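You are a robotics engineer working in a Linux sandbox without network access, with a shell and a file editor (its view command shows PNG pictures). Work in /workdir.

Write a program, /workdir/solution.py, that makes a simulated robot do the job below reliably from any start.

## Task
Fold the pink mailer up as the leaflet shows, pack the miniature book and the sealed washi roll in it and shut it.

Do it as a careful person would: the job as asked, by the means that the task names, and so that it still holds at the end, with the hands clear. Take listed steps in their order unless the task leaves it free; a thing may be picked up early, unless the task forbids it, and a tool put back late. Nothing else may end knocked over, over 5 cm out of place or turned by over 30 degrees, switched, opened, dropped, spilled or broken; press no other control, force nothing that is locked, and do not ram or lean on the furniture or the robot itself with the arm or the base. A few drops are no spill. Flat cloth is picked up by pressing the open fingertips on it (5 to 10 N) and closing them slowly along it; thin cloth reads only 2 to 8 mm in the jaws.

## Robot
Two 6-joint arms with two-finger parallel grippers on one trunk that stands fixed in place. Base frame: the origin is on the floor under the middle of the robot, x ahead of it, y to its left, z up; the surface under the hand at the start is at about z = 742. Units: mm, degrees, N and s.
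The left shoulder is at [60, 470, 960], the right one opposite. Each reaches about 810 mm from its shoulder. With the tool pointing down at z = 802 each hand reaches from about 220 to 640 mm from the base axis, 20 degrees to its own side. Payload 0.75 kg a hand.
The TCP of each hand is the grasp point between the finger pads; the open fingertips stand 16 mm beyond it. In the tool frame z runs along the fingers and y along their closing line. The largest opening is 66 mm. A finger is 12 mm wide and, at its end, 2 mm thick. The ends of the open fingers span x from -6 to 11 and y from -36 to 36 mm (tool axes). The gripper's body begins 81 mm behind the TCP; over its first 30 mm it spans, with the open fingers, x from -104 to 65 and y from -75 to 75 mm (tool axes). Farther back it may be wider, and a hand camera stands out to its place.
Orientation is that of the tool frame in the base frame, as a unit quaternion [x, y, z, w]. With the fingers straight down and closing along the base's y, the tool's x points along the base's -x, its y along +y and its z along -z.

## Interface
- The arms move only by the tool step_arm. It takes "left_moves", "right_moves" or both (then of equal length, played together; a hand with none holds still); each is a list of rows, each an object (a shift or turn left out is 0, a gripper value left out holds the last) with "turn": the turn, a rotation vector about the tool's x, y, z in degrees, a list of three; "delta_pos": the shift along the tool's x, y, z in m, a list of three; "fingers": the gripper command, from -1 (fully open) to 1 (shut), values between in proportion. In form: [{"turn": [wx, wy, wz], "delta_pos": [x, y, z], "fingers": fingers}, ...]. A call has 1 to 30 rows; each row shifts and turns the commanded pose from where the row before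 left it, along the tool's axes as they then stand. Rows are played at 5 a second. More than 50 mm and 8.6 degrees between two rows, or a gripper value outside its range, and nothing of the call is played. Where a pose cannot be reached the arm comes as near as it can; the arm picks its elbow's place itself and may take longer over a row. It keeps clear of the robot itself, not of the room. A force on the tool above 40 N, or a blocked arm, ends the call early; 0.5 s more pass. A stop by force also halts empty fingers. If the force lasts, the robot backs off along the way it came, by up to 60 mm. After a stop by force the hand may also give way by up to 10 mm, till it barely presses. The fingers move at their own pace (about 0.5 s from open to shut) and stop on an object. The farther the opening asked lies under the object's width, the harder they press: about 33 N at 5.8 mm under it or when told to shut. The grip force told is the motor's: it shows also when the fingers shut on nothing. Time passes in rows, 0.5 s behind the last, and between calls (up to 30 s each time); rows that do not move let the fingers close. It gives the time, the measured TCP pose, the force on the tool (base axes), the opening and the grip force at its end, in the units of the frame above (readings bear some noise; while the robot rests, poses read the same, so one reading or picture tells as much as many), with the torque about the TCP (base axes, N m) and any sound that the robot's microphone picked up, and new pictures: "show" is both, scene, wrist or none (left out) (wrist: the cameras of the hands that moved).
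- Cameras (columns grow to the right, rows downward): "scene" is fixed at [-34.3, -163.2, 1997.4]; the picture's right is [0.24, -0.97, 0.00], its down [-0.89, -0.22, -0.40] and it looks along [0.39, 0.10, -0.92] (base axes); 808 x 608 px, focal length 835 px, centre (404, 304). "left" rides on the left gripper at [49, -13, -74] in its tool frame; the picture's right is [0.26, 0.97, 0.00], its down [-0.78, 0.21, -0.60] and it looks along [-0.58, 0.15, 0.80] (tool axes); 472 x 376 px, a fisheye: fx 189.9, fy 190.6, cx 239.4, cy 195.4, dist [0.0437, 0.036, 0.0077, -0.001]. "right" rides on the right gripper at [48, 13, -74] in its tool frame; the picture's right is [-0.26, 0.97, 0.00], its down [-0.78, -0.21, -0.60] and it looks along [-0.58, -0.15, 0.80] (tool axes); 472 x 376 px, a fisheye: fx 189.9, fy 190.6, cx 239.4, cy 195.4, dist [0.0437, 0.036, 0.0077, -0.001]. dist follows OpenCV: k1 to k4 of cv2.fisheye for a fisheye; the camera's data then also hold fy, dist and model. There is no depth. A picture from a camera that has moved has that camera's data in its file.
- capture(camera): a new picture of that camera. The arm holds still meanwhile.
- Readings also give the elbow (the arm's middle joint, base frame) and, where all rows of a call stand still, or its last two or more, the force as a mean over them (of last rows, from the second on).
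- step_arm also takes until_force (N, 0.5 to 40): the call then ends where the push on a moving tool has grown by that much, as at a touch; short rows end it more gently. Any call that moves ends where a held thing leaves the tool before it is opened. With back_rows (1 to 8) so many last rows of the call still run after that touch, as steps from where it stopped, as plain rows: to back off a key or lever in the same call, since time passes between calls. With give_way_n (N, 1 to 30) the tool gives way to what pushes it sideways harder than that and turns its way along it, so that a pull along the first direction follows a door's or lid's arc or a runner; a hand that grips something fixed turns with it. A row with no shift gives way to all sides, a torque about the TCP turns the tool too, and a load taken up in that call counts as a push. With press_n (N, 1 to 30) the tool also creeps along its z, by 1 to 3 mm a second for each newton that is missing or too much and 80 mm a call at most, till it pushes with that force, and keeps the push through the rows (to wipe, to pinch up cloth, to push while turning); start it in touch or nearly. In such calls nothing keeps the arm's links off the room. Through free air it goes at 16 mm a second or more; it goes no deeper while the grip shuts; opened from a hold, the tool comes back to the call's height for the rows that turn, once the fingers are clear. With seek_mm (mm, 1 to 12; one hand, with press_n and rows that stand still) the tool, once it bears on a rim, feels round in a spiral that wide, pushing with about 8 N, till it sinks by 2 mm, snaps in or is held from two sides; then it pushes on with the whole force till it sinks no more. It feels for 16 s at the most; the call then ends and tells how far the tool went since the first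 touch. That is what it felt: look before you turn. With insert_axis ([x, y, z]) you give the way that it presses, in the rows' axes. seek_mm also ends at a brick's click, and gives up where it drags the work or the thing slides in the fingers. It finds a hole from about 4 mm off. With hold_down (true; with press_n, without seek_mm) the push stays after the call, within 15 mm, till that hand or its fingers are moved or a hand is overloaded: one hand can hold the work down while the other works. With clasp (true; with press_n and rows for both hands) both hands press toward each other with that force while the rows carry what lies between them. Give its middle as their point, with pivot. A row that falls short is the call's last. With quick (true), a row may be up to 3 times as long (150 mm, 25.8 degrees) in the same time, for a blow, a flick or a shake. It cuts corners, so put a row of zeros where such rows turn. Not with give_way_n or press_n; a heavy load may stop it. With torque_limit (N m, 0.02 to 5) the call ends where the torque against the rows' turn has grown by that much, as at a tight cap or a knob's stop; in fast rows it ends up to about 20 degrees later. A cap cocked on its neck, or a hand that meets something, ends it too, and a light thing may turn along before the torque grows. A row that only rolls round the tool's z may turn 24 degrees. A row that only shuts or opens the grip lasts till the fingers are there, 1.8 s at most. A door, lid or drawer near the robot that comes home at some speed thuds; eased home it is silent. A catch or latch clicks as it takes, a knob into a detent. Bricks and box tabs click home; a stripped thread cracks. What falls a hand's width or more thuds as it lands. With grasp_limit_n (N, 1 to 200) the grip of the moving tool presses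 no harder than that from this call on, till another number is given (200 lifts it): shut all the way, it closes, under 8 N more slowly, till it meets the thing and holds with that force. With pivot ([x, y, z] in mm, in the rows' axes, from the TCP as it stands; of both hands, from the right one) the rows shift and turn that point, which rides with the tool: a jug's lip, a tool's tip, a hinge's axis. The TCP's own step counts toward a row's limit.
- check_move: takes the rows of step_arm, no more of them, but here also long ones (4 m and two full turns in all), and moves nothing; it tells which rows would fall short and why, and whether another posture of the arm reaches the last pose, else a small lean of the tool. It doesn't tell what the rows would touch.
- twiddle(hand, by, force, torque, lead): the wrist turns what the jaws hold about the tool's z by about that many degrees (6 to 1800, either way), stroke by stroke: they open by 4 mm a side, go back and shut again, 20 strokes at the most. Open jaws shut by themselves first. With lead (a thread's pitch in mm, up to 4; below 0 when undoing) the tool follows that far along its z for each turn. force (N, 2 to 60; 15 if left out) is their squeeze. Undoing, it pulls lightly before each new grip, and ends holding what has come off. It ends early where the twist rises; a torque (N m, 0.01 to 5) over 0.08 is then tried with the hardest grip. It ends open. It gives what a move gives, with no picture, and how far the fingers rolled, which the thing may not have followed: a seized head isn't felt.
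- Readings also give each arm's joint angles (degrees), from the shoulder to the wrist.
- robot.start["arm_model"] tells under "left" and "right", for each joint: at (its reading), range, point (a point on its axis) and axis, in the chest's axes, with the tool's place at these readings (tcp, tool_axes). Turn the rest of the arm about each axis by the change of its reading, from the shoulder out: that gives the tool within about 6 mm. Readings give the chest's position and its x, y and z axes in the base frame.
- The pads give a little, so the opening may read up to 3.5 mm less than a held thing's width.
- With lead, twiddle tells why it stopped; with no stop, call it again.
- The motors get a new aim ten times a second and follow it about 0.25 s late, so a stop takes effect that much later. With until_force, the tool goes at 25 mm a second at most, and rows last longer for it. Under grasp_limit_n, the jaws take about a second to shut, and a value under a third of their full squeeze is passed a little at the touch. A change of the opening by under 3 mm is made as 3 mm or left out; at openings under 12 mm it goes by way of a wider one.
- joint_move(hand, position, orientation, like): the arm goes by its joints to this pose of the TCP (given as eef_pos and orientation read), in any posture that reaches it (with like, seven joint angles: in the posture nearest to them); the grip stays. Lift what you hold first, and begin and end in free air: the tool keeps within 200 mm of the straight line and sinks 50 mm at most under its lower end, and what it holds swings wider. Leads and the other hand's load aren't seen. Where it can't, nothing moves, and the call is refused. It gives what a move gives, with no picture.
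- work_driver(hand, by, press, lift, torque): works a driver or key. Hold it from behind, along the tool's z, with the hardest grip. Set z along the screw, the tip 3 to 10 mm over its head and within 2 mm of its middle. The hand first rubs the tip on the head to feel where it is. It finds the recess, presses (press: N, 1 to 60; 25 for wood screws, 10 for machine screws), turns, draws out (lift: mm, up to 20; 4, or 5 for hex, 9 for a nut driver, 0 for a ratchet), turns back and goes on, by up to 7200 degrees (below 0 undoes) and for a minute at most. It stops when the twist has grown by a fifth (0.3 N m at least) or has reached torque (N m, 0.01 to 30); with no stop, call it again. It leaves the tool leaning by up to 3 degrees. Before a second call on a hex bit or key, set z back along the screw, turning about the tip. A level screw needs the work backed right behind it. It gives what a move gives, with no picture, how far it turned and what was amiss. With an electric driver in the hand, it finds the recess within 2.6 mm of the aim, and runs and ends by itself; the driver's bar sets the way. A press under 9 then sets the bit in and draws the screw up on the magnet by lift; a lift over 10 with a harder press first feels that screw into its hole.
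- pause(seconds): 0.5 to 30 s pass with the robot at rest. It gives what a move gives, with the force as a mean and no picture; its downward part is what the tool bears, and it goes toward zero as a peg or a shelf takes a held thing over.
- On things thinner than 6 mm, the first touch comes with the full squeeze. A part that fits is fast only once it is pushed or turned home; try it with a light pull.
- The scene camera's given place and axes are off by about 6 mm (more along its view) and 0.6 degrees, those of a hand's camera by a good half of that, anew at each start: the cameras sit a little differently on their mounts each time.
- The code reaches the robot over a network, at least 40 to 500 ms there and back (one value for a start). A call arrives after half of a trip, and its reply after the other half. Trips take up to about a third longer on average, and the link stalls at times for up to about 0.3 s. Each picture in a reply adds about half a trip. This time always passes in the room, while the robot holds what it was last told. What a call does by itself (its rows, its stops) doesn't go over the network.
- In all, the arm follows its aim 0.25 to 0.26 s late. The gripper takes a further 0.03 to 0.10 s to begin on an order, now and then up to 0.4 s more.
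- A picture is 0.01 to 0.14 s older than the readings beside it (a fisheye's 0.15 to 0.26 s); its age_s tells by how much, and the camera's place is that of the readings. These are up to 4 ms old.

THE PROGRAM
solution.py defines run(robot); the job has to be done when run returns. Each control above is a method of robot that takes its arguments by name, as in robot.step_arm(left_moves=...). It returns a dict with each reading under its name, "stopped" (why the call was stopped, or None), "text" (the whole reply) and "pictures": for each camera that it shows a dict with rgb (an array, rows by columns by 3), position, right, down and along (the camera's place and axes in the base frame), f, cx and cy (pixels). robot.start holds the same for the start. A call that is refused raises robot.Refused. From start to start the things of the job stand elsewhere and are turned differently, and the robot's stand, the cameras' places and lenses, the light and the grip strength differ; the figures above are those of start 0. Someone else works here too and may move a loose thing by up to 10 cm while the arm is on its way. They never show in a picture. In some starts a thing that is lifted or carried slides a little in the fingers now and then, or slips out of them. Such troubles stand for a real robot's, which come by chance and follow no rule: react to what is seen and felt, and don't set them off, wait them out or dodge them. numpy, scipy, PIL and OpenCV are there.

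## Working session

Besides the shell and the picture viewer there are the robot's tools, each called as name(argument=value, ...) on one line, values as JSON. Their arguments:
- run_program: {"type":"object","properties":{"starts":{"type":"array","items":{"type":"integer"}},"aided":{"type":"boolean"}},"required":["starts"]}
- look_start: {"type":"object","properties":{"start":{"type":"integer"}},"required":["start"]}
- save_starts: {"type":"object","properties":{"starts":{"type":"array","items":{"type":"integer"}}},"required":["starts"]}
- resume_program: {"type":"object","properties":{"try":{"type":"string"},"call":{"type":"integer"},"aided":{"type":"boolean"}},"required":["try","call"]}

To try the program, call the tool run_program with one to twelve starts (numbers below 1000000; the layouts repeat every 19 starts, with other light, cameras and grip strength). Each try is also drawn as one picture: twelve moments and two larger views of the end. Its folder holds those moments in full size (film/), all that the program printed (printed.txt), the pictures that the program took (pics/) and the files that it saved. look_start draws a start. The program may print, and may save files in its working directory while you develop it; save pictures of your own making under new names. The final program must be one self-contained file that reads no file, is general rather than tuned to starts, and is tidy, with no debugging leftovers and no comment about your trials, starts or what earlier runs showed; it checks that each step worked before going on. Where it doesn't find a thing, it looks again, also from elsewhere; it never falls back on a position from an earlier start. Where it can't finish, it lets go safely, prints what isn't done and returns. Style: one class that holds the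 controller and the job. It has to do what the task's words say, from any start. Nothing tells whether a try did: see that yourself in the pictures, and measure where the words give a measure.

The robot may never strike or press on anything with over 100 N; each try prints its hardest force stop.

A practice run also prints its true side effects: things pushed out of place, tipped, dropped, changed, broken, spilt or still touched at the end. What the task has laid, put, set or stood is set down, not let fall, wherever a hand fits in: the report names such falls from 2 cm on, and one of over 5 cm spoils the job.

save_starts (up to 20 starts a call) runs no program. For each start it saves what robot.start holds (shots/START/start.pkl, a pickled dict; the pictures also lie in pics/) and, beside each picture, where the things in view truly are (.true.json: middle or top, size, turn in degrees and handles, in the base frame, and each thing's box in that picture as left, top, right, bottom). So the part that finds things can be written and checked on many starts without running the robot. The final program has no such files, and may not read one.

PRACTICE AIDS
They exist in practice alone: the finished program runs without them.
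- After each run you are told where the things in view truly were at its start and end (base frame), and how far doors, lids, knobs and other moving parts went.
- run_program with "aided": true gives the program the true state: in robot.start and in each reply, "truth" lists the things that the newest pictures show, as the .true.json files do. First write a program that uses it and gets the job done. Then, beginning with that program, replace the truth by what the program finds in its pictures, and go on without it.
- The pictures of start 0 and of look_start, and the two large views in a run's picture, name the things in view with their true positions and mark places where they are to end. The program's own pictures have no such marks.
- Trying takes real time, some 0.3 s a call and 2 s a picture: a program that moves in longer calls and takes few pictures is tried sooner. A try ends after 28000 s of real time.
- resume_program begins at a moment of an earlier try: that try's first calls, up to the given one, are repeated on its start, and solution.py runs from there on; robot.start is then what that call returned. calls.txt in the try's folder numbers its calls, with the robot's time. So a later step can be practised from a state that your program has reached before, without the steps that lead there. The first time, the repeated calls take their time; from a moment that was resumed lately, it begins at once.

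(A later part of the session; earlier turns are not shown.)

View /workdir/tmp/leaf.png

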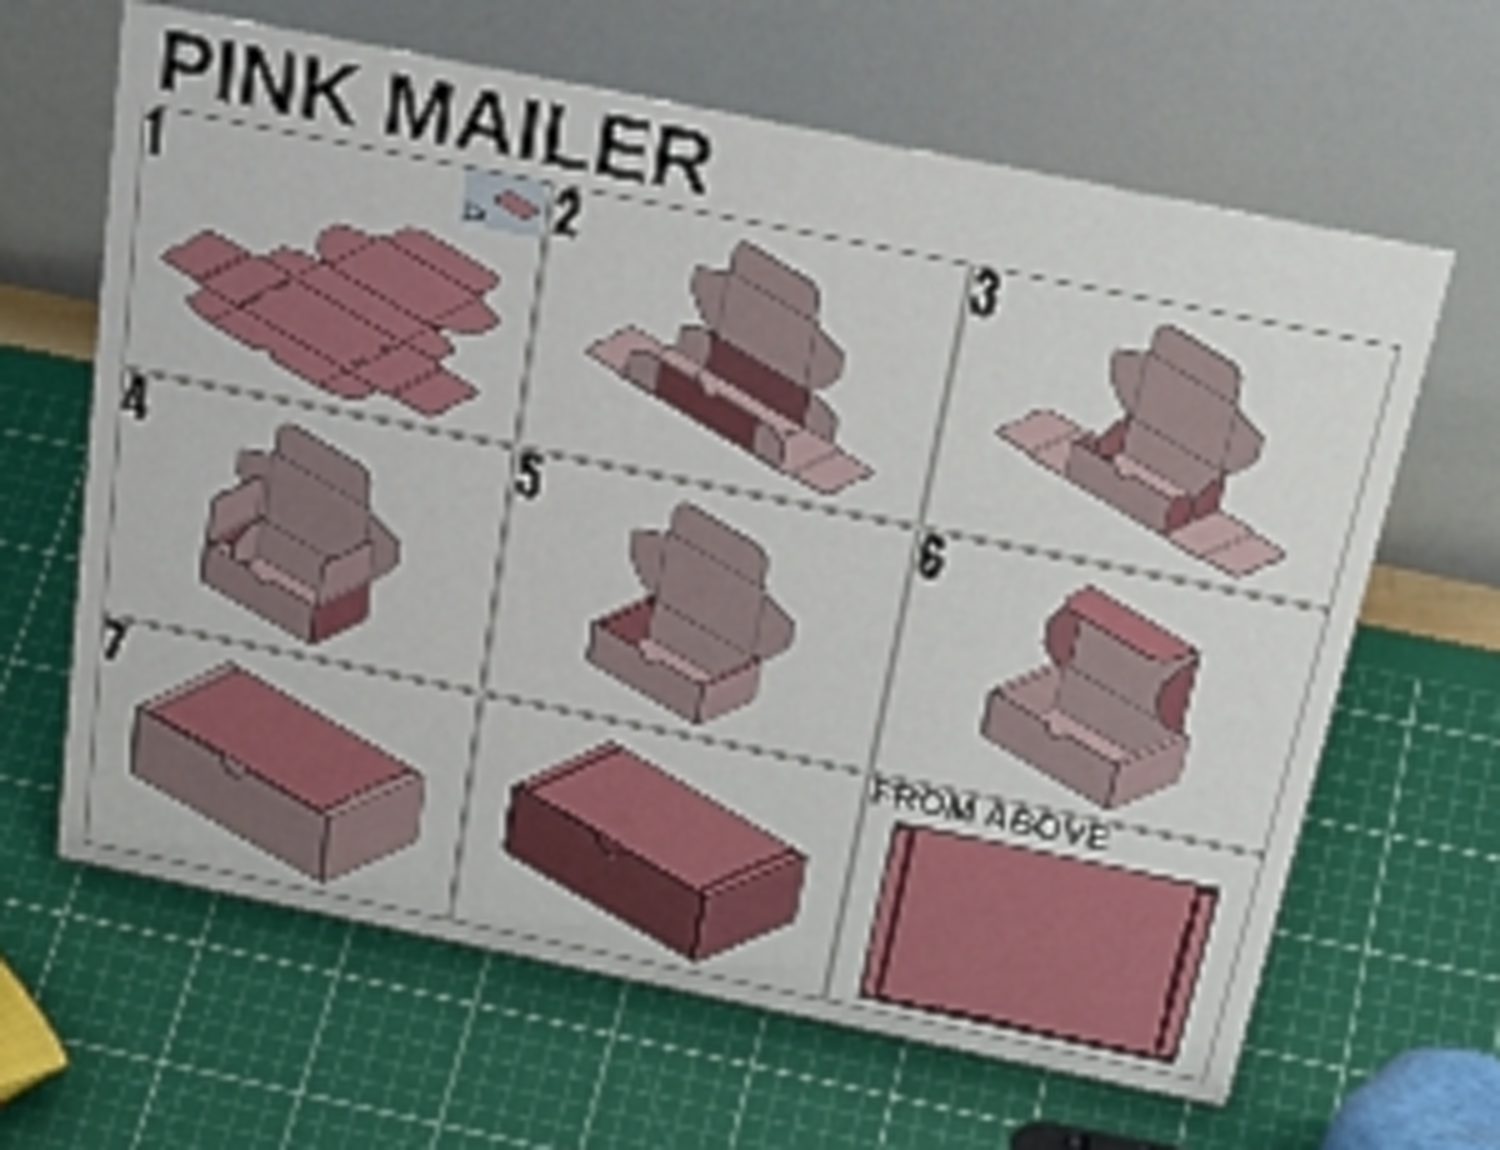

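View /workdir/tmp/blank.png

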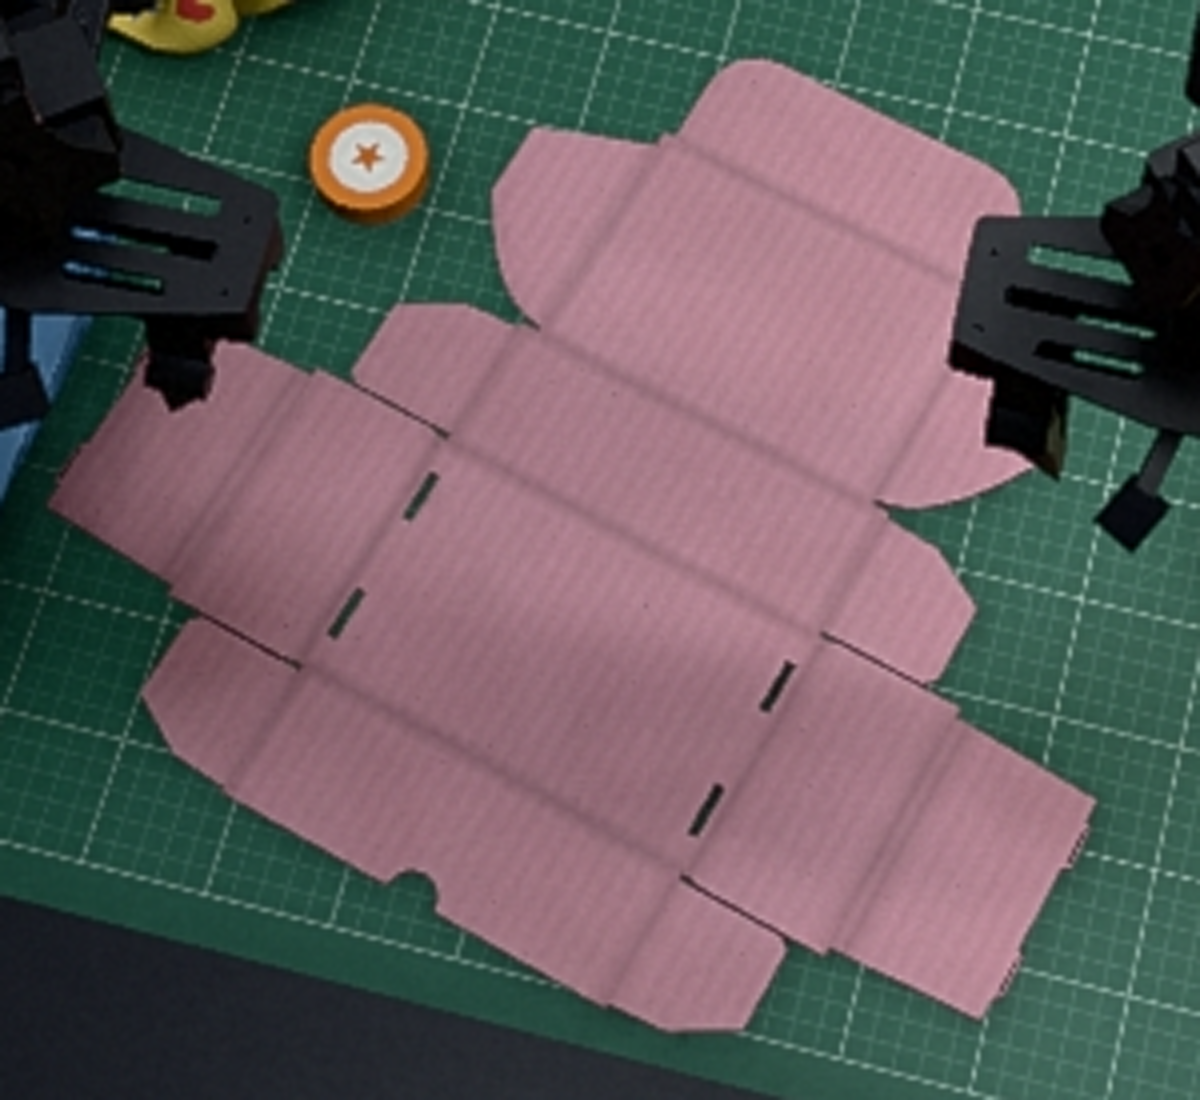

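View /workdir/tmp/all1.png

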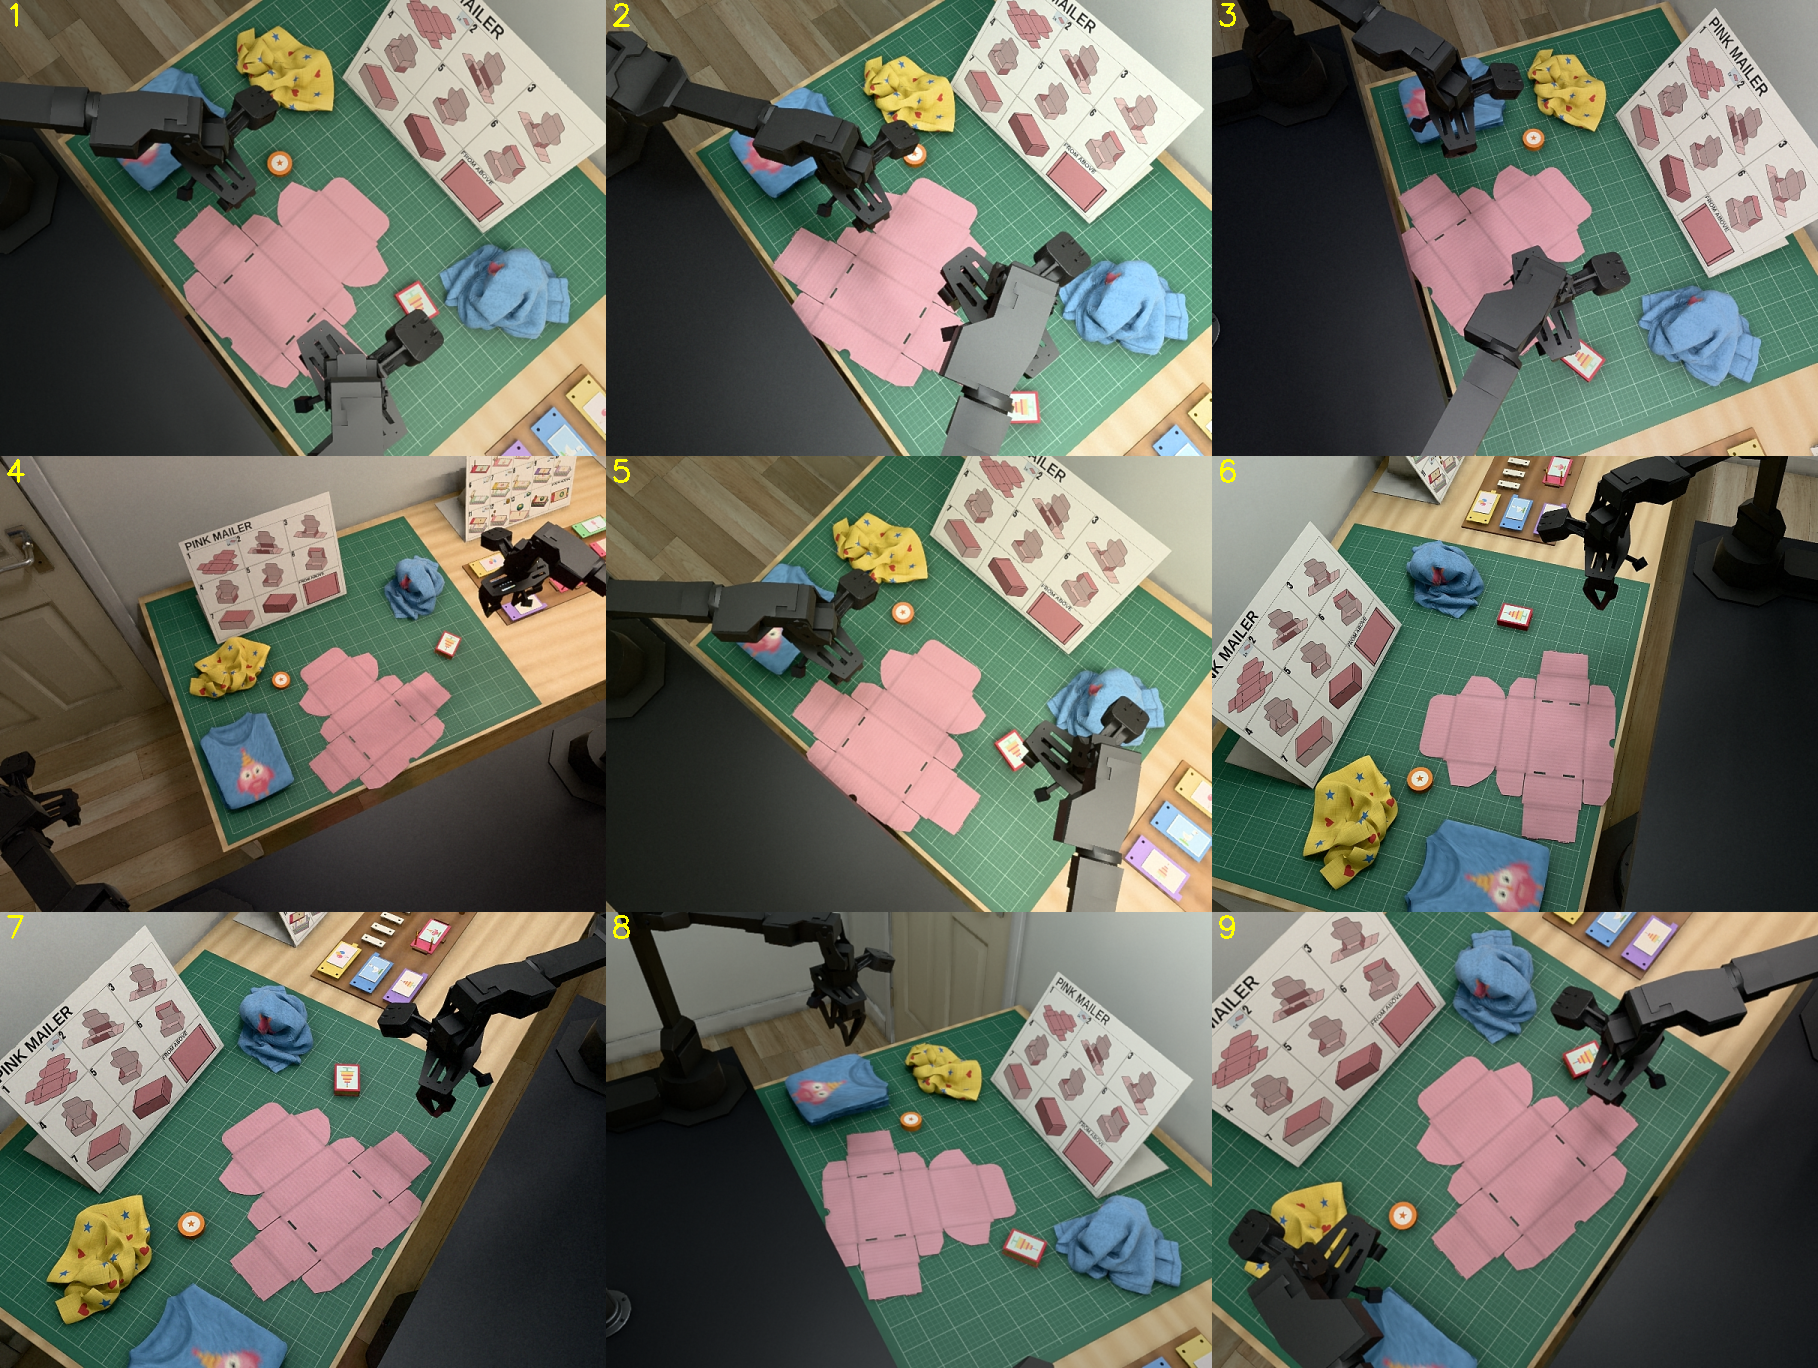

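View /workdir/tmp/all2.png

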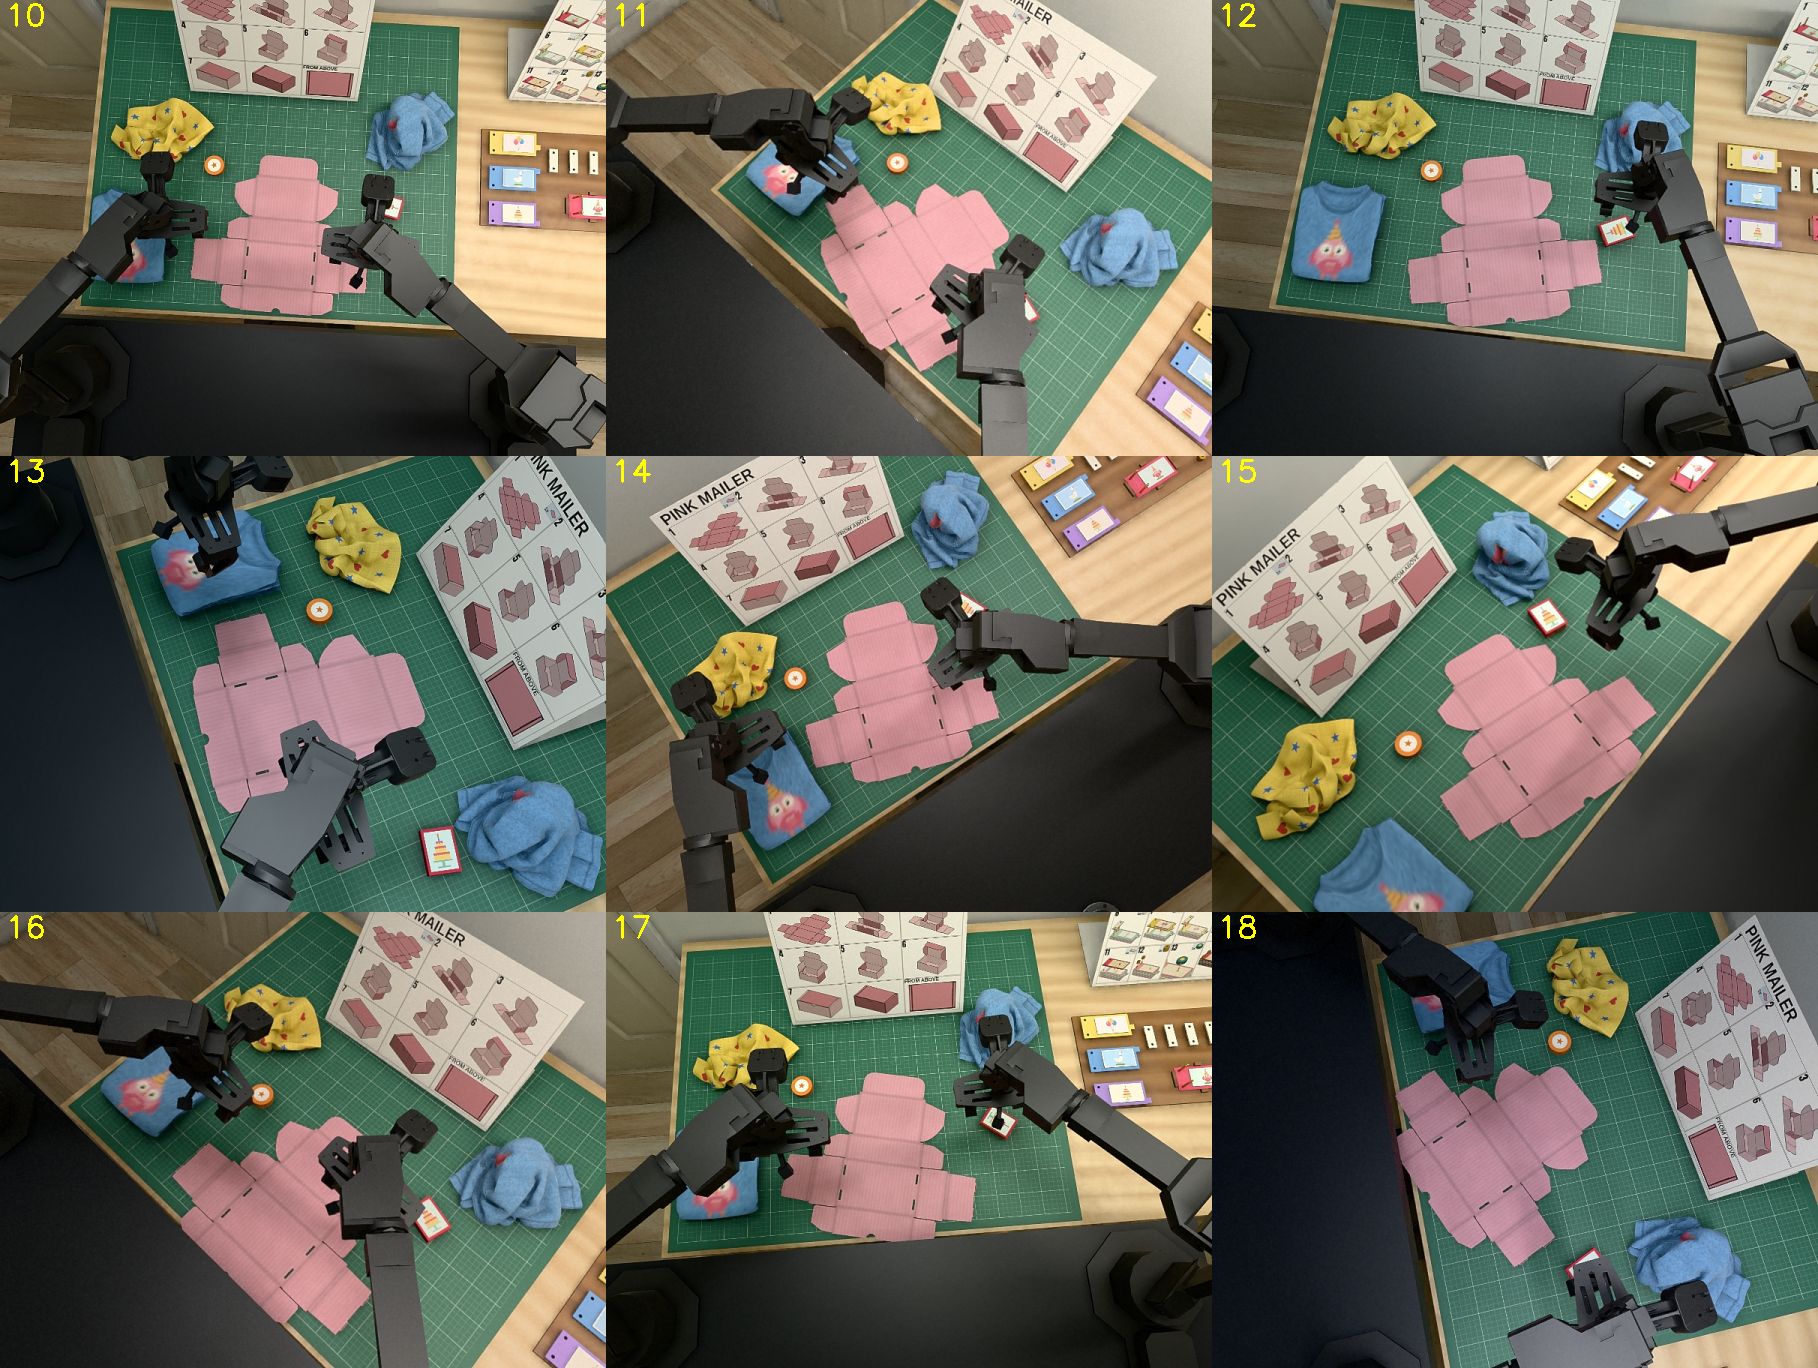

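```bash
cd /workdir; cat > tmp/geo.py <<'E'
import json,numpy as np,pickle,collections
acc=collections.defaultdict(list)
for i in range(19):
    th={}
    for c in ['scene','left','right']:
        for t in json.load(open(f'shots/{i}/pics/000_{c}.true.json'))['things']: th[t['name']]=t
    m=th['pink mailer']
    a=np.array(th['pink mailer left inner wall']['centre'])-np.array(th['pink mailer right inner wall']['centre']) if 'pink mailer right inner wall' in th and 'pink mailer left inner wall' in th else None
    d=pickle.load(open(f'shots/{i}/start.pkl','rb'))
    print(i,d['left_eef_pos'],d['right_eef_pos'],d['pictures']['scene']['position'],d['pictures']['scene']['f'],d['pictures']['scene']['rgb'].shape,d['pictures']['left']['f'],d['chest position'],d['arm_model']['left']['point'][1],d['arm_model']['right']['point'][1])
    if a is None: continue
    v=a/np.linalg.norm(a);u=np.cross(v,[0,0,1]);R=np.array([u,v,[0,0,1]])
    for n,t in th.items():
        if not n.startswith('pink'):continue
        for k in ['centre','pivot','top']:
            if k in t: acc[n,k].append(R@(np.array(t[k])-m['centre']))
        if 'handles' in t: acc[n,'handle'].append(R@(np.array(t['handles'][0])-m['centre']))
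        if 'axis' in t: acc[n,'axis'].append(R@np.array(t['axis']))
        if 'shut_open' in t: acc[n,'so'].append(t['shut_open']+[t['now']])
names=sorted({n for n,k in acc})
for n in names:
    print(n,' '.join(f"{k}{np.round(np.mean(v,0),1).tolist()}" for (nn,k),v in acc.items() if nn==n))
E
python3 tmp/geo.py
```

```text
0 [319.2, 151.4, 1012.4] [364.9, -201.9, 1026.1] [ -34.3 -163.2 1997.4] 835.2 (608, 808, 3) 189.9 [0.1, 0.0, 960.0] [60.0, 470.0, 0.0] [60.0, -470.0, 0.0]
1 [370.3, 192.7, 991.4] [324.3, -139.8, 1046.7] [ 316.8  -64.  1753.5] 706.0 (608, 808, 3) 189.9 [-0.1, 0.1, 960.0] [60.0, 470.0, 0.0] [60.0, -470.0, 0.0]
2 [351.9, 0.5, 964.9] [359.1, -277.1, 1088.3] [ 208.5 -325.  1790.4] 737.7 (608, 808, 3) 189.9 [-0.1, -0.1, 960.1] [60.0, 470.0, 0.0] [60.0, -470.0, 0.0]
3 [327.5, 132.2, 1000.1] [365.6, -199.4, 980.8] [ 285.1 -312.4 1705.6] 650.9 (608, 808, 3) 189.9 [0.2, -0.0, 959.9] [60.0, 470.0, 0.0] [60.0, -470.0, 0.0]
4 [373.8, 647.1, 961.1] [420.1, -353.6, 1053.7] [  67.9  268.3 1844.1] 587.7 (608, 808, 3) 189.9 [-0.0, -0.1, 960.0] [60.0, 470.0, 0.0] [60.0, -470.0, 0.0]
5 [337.7, 102.4, 1020.3] [416.5, -282.7, 1042.2] [ 260.8 -149.1 1776.8] 651.5 (608, 808, 3) 189.9 [-0.0, -0.1, 959.9] [60.0, 470.0, 0.0] [60.0, -470.0, 0.0]
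6 [415.1, 770.8, 970.6] [328.9, -127.3, 1057.6] [ 276.7  607.4 1850.7] 835.2 (608, 808, 3) 189.9 [0.0, -0.1, 959.8] [60.0, 470.0, 0.0] [60.0, -470.0, 0.0]
7 [294.1, 746.1, 1010.1] [283.5, -54.2, 1039.5] [ 172.6  533.3 1808.5] 835.2 (608, 808, 3) 189.9 [0.1, 0.1, 959.9] [60.0, 470.0, 0.0] [60.0, -470.0, 0.0]
8 [331.7, 254.0, 1058.1] [443.7, -731.4, 934.3] [  14.1 -676.  1757.3] 835.2 (608, 808, 3) 189.9 [0.2, 0.0, 960.0] [60.0, 470.0, 0.0] [60.0, -470.0, 0.0]
9 [463.9, 365.7, 1000.8] [343.3, -75.8, 973.2] [ 302.7  242.7 1716. ] 729.8 (608, 808, 3) 189.9 [0.1, -0.0, 960.0] [60.0, 470.0, 0.0] [60.0, -470.0, 0.0]
10 [382.5, 250.8, 970.5] [341.0, -89.2, 1027.1] [ 316.9   11.4 1785.9] 569.7 (608, 808, 3) 189.9 [-0.1, 0.1, 959.9] [60.0, 470.0, 0.0] [60.0, -470.0, 0.0]
11 [345.2, 71.8, 1035.9] [337.2, -246.6, 1007.8] [ 200.4 -259.6 1726.8] 631.2 (608, 808, 3) 189.9 [0.0, 0.0, 959.9] [60.0, 470.0, 0.0] [60.0, -470.0, 0.0]
12 [383.5, 630.9, 979.6] [414.9, -312.4, 1014.2] [ 176.5 -133.6 1844.1] 667.1 (608, 808, 3) 189.9 [0.1, 0.1, 960.1] [60.0, 470.0, 0.0] [60.0, -470.0, 0.0]
13 [325.8, 136.9, 1055.4] [348.3, -230.5, 1033.7] [ 276.9 -329.6 1720.4] 793.9 (608, 808, 3) 189.9 [-0.1, 0.0, 960.2] [60.0, 470.0, 0.0] [60.0, -470.0, 0.0]
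14 [420.4, 332.2, 1023.6] [350.7, -37.2, 1003.5] [ 306.4  110.3 1730.1] 586.9 (608, 808, 3) 189.9 [0.1, 0.1, 960.2] [60.0, 470.0, 0.0] [60.0, -470.0, 0.0]
15 [328.2, 712.0, 981.2] [324.8, -137.5, 1005.2] [ 114.1  353.8 1841.2] 835.2 (608, 808, 3) 189.9 [-0.2, 0.1, 960.0] [60.0, 470.0, 0.0] [60.0, -470.0, 0.0]
16 [338.9, 96.8, 997.2] [375.6, -180.7, 969.1] [ 145.5 -269.6 1707.9] 716.2 (608, 808, 3) 189.9 [0.1, 0.1, 960.0] [60.0, 470.0, 0.0] [60.0, -470.0, 0.0]
17 [322.6, 144.7, 1048.7] [391.8, -205.9, 973.3] [ 136.8  -24.3 1724.4] 586.5 (608, 808, 3) 189.9 [-0.1, 0.2, 959.9] [60.0, 470.0, 0.0] [60.0, -470.0, 0.0]
18 [351.6, 12.3, 987.2] [436.3, -408.8, 1053.0] [ 345.3 -315.1 1748.3] 684.1 (608, 808, 3) 189.9 [-0.0, 0.1, 960.1] [60.0, 470.0, 0.0] [60.0, -470.0, 0.0]
pink mailer centre[0.0, 0.0, 0.0]
pink mailer back wall centre[83.3, -0.1, 0.0] pivot[54.0, -0.2, 0.0] axis[-0.0, -1.0, 0.0] so[90.0, 0.0, 0.0]
pink mailer front wall centre[-83.0, 0.2, 0.0] pivot[-54.0, 0.4, 0.0] axis[-0.0, 1.0, 0.0] so[90.0, 0.0, 0.0]
pink mailer inside top[3.9, 0.1, 2.0]
pink mailer left back ear centre[82.1, 108.7, 0.0] pivot[84.0, 84.8, 0.0] handle[78.1, 127.0, 0.0] axis[1.0, -0.0, 0.0] so[90.0, 0.0, 0.0]
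pink mailer left front ear centre[-82.1, 108.8, 0.0] pivot[-84.2, 85.1, 0.0] handle[-78.3, 127.1, 0.0] axis[1.0, 0.0, 0.0] so[90.0, 0.0, 0.0]
pink mailer left inner wall centre[-0.1, 183.2, 0.0] pivot[0.1, 154.2, 0.0] handle[0.1, 204.5, 0.0] axis[1.0, -0.0, 0.0] so[90.0, 0.0, 0.0]
pink mailer left lid wing centre[165.9, 98.4, 0.0] pivot[163.6, 77.0, 0.0] handle[176.8, 118.9, 0.0] axis[1.0, -0.0, 0.0] so[90.0, 0.0, 0.0]
pink mailer left outer wall centre[0.1, 118.1, 0.0] pivot[-0.2, 88.3, 0.0] axis[1.0, -0.0, 0.0] so[90.0, 0.0, 0.0]
pink mailer left wall top centre[0.0, 150.9, 0.0] pivot[-0.2, 147.3, 0.0] axis[1.0, -0.0, 0.0] so[90.0, 0.0, 0.0]
pink mailer lid centre[165.3, 0.1, 0.0] pivot[112.9, -0.1, 0.0] axis[-0.0, -1.0, 0.0] so[90.0, 0.0, 0.0]
pink mailer right back ear centre[82.1, -108.5, 0.0] pivot[84.2, -84.8, 0.0] handle[78.0, -126.8, 0.0] axis[-1.0, 0.0, 0.0] so[90.0, 0.0, 0.0]
pink mailer right front ear centre[-82.2, -108.4, 0.0] pivot[-84.4, -84.8, 0.0] handle[-78.4, -126.9, 0.0] axis[-1.0, 0.0, 0.0] so[90.0, 0.0, 0.0]
pink mailer right inner wall centre[-0.1, -183.1, 0.0] pivot[-0.0, -154.0, 0.0] handle[-0.2, -204.2, 0.0] axis[-1.0, 0.0, 0.0] so[90.0, 0.0, 0.0]
pink mailer right lid wing centre[165.9, -98.5, 0.0] pivot[163.7, -76.8, 0.0] handle[177.0, -118.8, 0.0] axis[-1.0, 0.0, 0.0] so[90.0, 0.0, 0.0]
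pink mailer right outer wall centre[-0.0, -117.8, 0.0] pivot[-0.1, -88.1, 0.0] axis[-1.0, 0.0, 0.0] so[90.0, 0.0, 0.0]
pink mailer right wall top centre[-0.0, -150.9, 0.0] pivot[0.0, -147.1, 0.0] axis[-1.0, 0.0, 0.0] so[90.0, 0.0, 0.0]
```

```bash
cd /workdir; cat > tmp/rect.py <<'E'
import json,numpy as np,pickle,cv2
S=3.0
U0,V0=290,230
def rect(i):
    th={}
    for c in ['scene','left','right']:
        for t in json.load(open(f'shots/{i}/pics/000_{c}.true.json'))['things']: th[t['name']]=t
    m=th['pink mailer'];yaw=np.radians(m['yaw']+90)
    u=np.array([np.cos(yaw),np.sin(yaw),0]);v=np.array([-u[1],u[0],0])
    p=pickle.load(open(f'shots/{i}/start.pkl','rb'))['pictures']['scene']
    H,W=int(420*S),int(460*S)
    r,c=np.mgrid[:H,:W]
    P=np.array(m['centre'])+[0,0,1.5]+(U0-r/S)[...,None]*u+(V0-c/S)[...,None]*v-p['position']
    z=P@p['along']
    x=P@p['right']/z*p['f']+p['cx']-.5;y=P@p['down']/z*p['f']+p['cy']-.5
    return cv2.remap(p['rgb'],x.astype('f4'),y.astype('f4'),cv2.INTER_CUBIC)
ims=[rect(i) for i in [6,7,15,9,8,5,12]]
def mask(im):
    f=im.astype('f4');return cv2.GaussianBlur(np.clip((f[...,0]-f[...,1])/(f.sum(2)+20)*12+.6,0,1),(0,0),3)
ref=mask(ims[0]);out=[];Hs=[]
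for im in ims:
    w=np.eye(3,dtype='f4')
    _,w=cv2.findTransformECC(cv2.GaussianBlur(ref,(0,0),12),cv2.GaussianBlur(mask(im),(0,0),12),w,cv2.MOTION_HOMOGRAPHY)
    _,w=cv2.findTransformECC(ref,mask(im),w,cv2.MOTION_HOMOGRAPHY)
    Hs.append(w)
Hm=np.mean(Hs,0)
for im,w in zip(ims,Hs):
    out.append(cv2.warpPerspective(im,w@np.linalg.inv(Hm),im.shape[1::-1],flags=cv2.WARP_INVERSE_MAP|cv2.INTER_CUBIC))
avg=np.mean(out,0).astype('u1')
np.save('tmp/avg.npy',avg)
o=avg[...,::-1].copy()
for k in range(-120,290,20):
    y=int((U0-k)*S);cv2.line(o,(0,y),(12,y),(255,255,255));cv2.putText(o,str(k),(14,y+4),0,.4,(255,255,255))
for k in range(-220,230,20):
    x=int((V0-k)*S);cv2.line(o,(x,0),(x,12),(255,255,255));cv2.putText(o,str(k),(x-10,24),0,.4,(255,255,255))
cv2.imwrite('tmp/avg.png',o)
f=avg.astype('f4');g=(f[...,0]-f[...,1])
thr=(np.median(g[g>15])+np.median(g[g<-15]))/2
cs,_=cv2.findContours((g>thr).astype('u1'),cv2.RETR_LIST,cv2.CHAIN_APPROX_NONE)
for c in sorted(cs,key=cv2.contourArea)[::-1][:6]:
    a=cv2.approxPolyDP(c,2.0,True)[:,0]
    print([(round(U0-y/S,1),round(V0-x/S,1)) for x,y in a.tolist()])
E
python3 tmp/rect.py
```

```text
[(275.0, 63.3), (270.3, 69.7), (263.7, 74.3), (253.7, 76.3), (228.0, 76.3), (222.7, 81.3), (218.0, 82.7), (216.0, 85.7), (202.3, 124.7), (200.3, 128.7), (197.7, 130.7), (167.0, 130.7), (163.3, 129.3), (140.7, 113.7), (130.3, 102.7), (126.0, 96.3), (123.0, 89.0), (121.0, 87.0), (117.3, 91.3), (115.0, 114.3), (101.0, 137.7), (83.3, 138.3), (68.7, 138.0), (65.7, 136.7), (63.0, 137.3), (61.7, 147.7), (57.7, 155.0), (55.3, 203.7), (53.7, 212.3), (42.3, 215.7), (33.3, 216.0), (28.0, 215.7), (21.0, 213.0), (-6.0, 212.7), (-19.7, 215.3), (-27.7, 214.7), (-32.7, 212.3), (-39.3, 212.0), (-41.3, 208.3), (-44.3, 163.3), (-43.7, 155.7), (-44.7, 152.3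), (-48.0, 150.3), (-49.3, 144.3), (-49.0, 140.7), (-50.7, 137.3), (-55.0, 135.0), (-60.3, 138.0), (-75.0, 138.3), (-79.3, 140.7), (-82.0, 140.3), (-86.7, 142.7), (-92.3, 142.3), (-96.7, 139.0), (-100.3, 133.7), (-108.7, 117.3), (-110.3, 110.0), (-110.7, 99.7), (-113.7, 88.3), (-114.7, 52.0), (-114.3, 21.0), (-112.0, 17.3), (-109.0, 16.7), (-105.3, 13.3), (-102.3, 6.7), (-102.7, 2.0), (-104.3, -1.0), (-112.3, -6.7), (-113.7, -9.7), (-113.7, -35.0), (-112.0, -52.7), (-113.0, -73.0), (-112.0, -79.3), (-111.0, -79.7), (-110.3, -83.0), (-109.3, -81.7), (-106.0, -65.3), (-104.7, -64.0), (-103.3, -65.7), (-103.0, -68.7), (-99.3, -76.7), (-99.3, -83.7), (-98.3, -86.3), (-99.0, -87.0), (-96.7, -91.0), (-95.3, -109.7), (-92.7, -116.0), (-85.3, -127.3), (-77.7, -132.3), (-56.7, -133.0), (-51.0, -136.0), (-47.7, -146.0), (-44.3, -149.0), (-44.7, -161.0), (-43.3, -166.0), (-43.7, -173.3), (-40.3, -205.3), (-34.7, -208.7), (-27.7, -209.3), (-24.3, -210.7), (-10.3, -209.7), (-5.7, -208.3), (13.3, -208.0), (21.0, -208.3), (28.7, -210.7), (36.0, -211.0), (44.0, -210.0), (53.7, -206.3), (55.0, -204.0), (56.7, -184.7), (57.7, -149.7), (58.3, -146.7), (62.0, -143.3), (63.0, -131.0), (64.3, -130.0), (69.7, -132.0), (98.7, -132.0), (101.3, -131.0), (104.3, -127.3), (115.3, -107.7), (117.3, -85.3), (120.7, -80.7), (123.3, -82.7), (128.3, -93.0), (140.3, -106.3), (162.7, -122.0), (168.3, -124.0), (195.7, -124.0), (199.3, -122.7), (202.0, -118.7), (214.7, -82.3), (218.3, -76.0), (222.3, -74.3), (228.7, -69.3), (254.7, -69.3), (261.7, -68.0), (269.0, -64.0), (275.7, -54.7), (277.3, -43.7), (277.3, 52.7)]
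[(147.7, -222.0), (144.3, -222.0), (142.0, -227.0), (146.7, -227.0)]
[(-119.3, -61.0), (-120.3, -65.3), (-120.0, -75.3), (-121.0, -76.0), (-119.0, -78.3)]
[(181.7, -223.0), (178.7, -222.3), (179.7, -224.0)]
[(263.0, 152.7), (262.0, 153.3), (262.7, 153.0), (260.3, 152.7), (260.3, 151.7), (262.0, 150.3)]
[(-46.3, 151.3), (-46.7, 150.0), (-47.3, 150.7)]
```

View /workdir/tmp/avg.png

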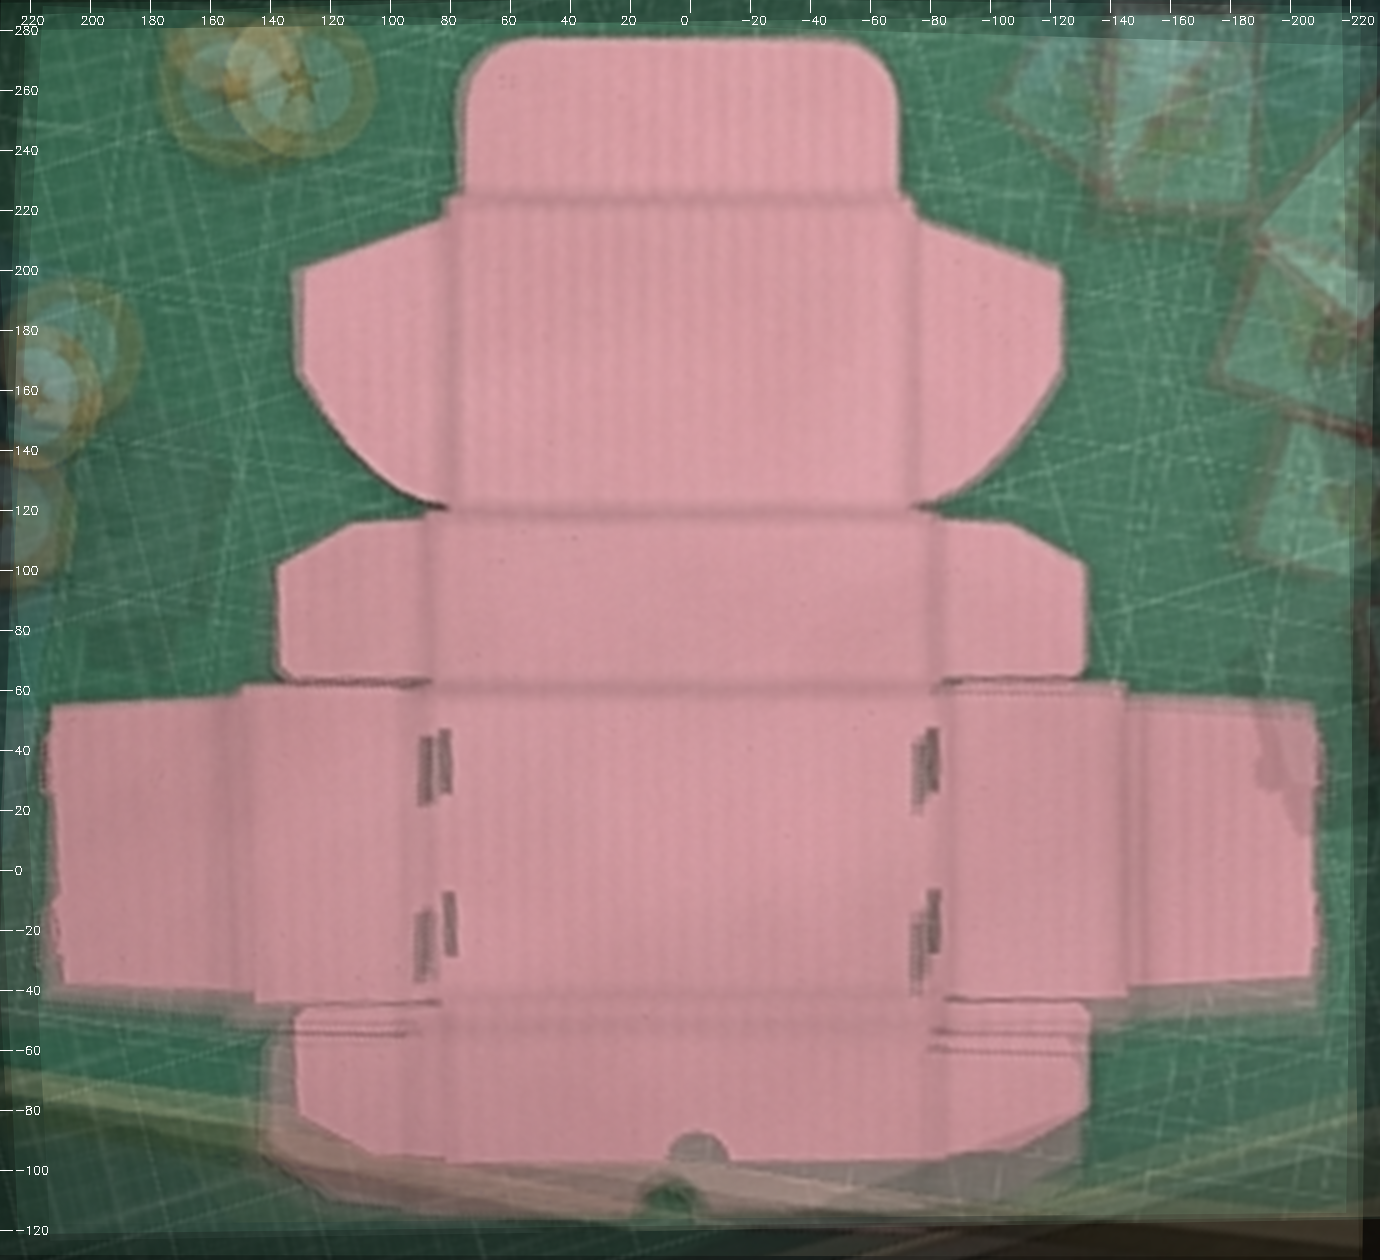

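View /workdir/shots/0/pics/000_left.png

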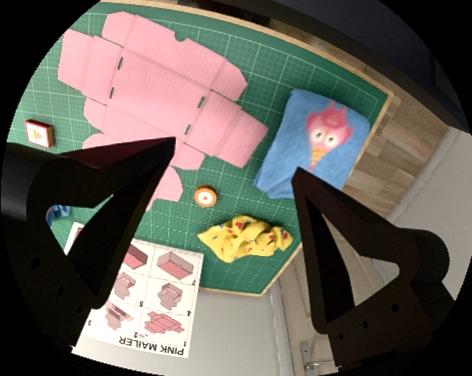

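```bash
cd /workdir; cat > solution.py <<'E'
import numpy as np, os, time, pickle
from scipy.spatial.transform import Rotation as Rot
def run(robot):
    print(os.getcwd(), os.listdir('.'), os.path.exists('/workdir/tmp'))
    print([a for a in dir(robot) if not a.startswith('_')])
    s=robot.start
    print(s.keys()); print([t['name'] for t in s.get('truth',[])])
    def pr(r,h='left'): print(r['clock'],r[h+'_eef_pos'],r[h+'_orientation'],r[h+'_ft_force'],r[h+'_opening'],r['stopped'])
    pr(s)
    for i in range(3):
        r=robot.step_arm(left_moves=[{'delta_pos':[0,0,0]}]); pr(r)
    for i in range(3):
        r=robot.step_arm(left_moves=[{'delta_pos':[0,0,0.03]}]); pr(r)
    for i in range(6):
        r=robot.step_arm(left_moves=[{'delta_pos':[0,0,0.002]}]); pr(r)
    for i in range(6):
        r=robot.step_arm(left_moves=[{'delta_pos':[0,0,-0.002]}]); pr(r)
    for i in range(6):
        r=robot.step_arm(left_moves=[{'delta_pos':[0.002,0,0]}]); pr(r)
    for i in range(6):
        r=robot.step_arm(left_moves=[{'delta_pos':[-0.002,0,0]}]); pr(r)
    r=robot.step_arm(left_moves=[{'delta_pos':[0,-0.03,0]}]*4,show='wrist'); pr(r)
    print(r['text']); print([t['name'] for t in r['truth']])
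    r=robot.step_arm(left_moves=[{'fingers':1}]*4,show='both'); pr(r)
    r=robot.capture(camera='right'); print(r.keys(), r['text'])
E
```

```text
(no output)
```

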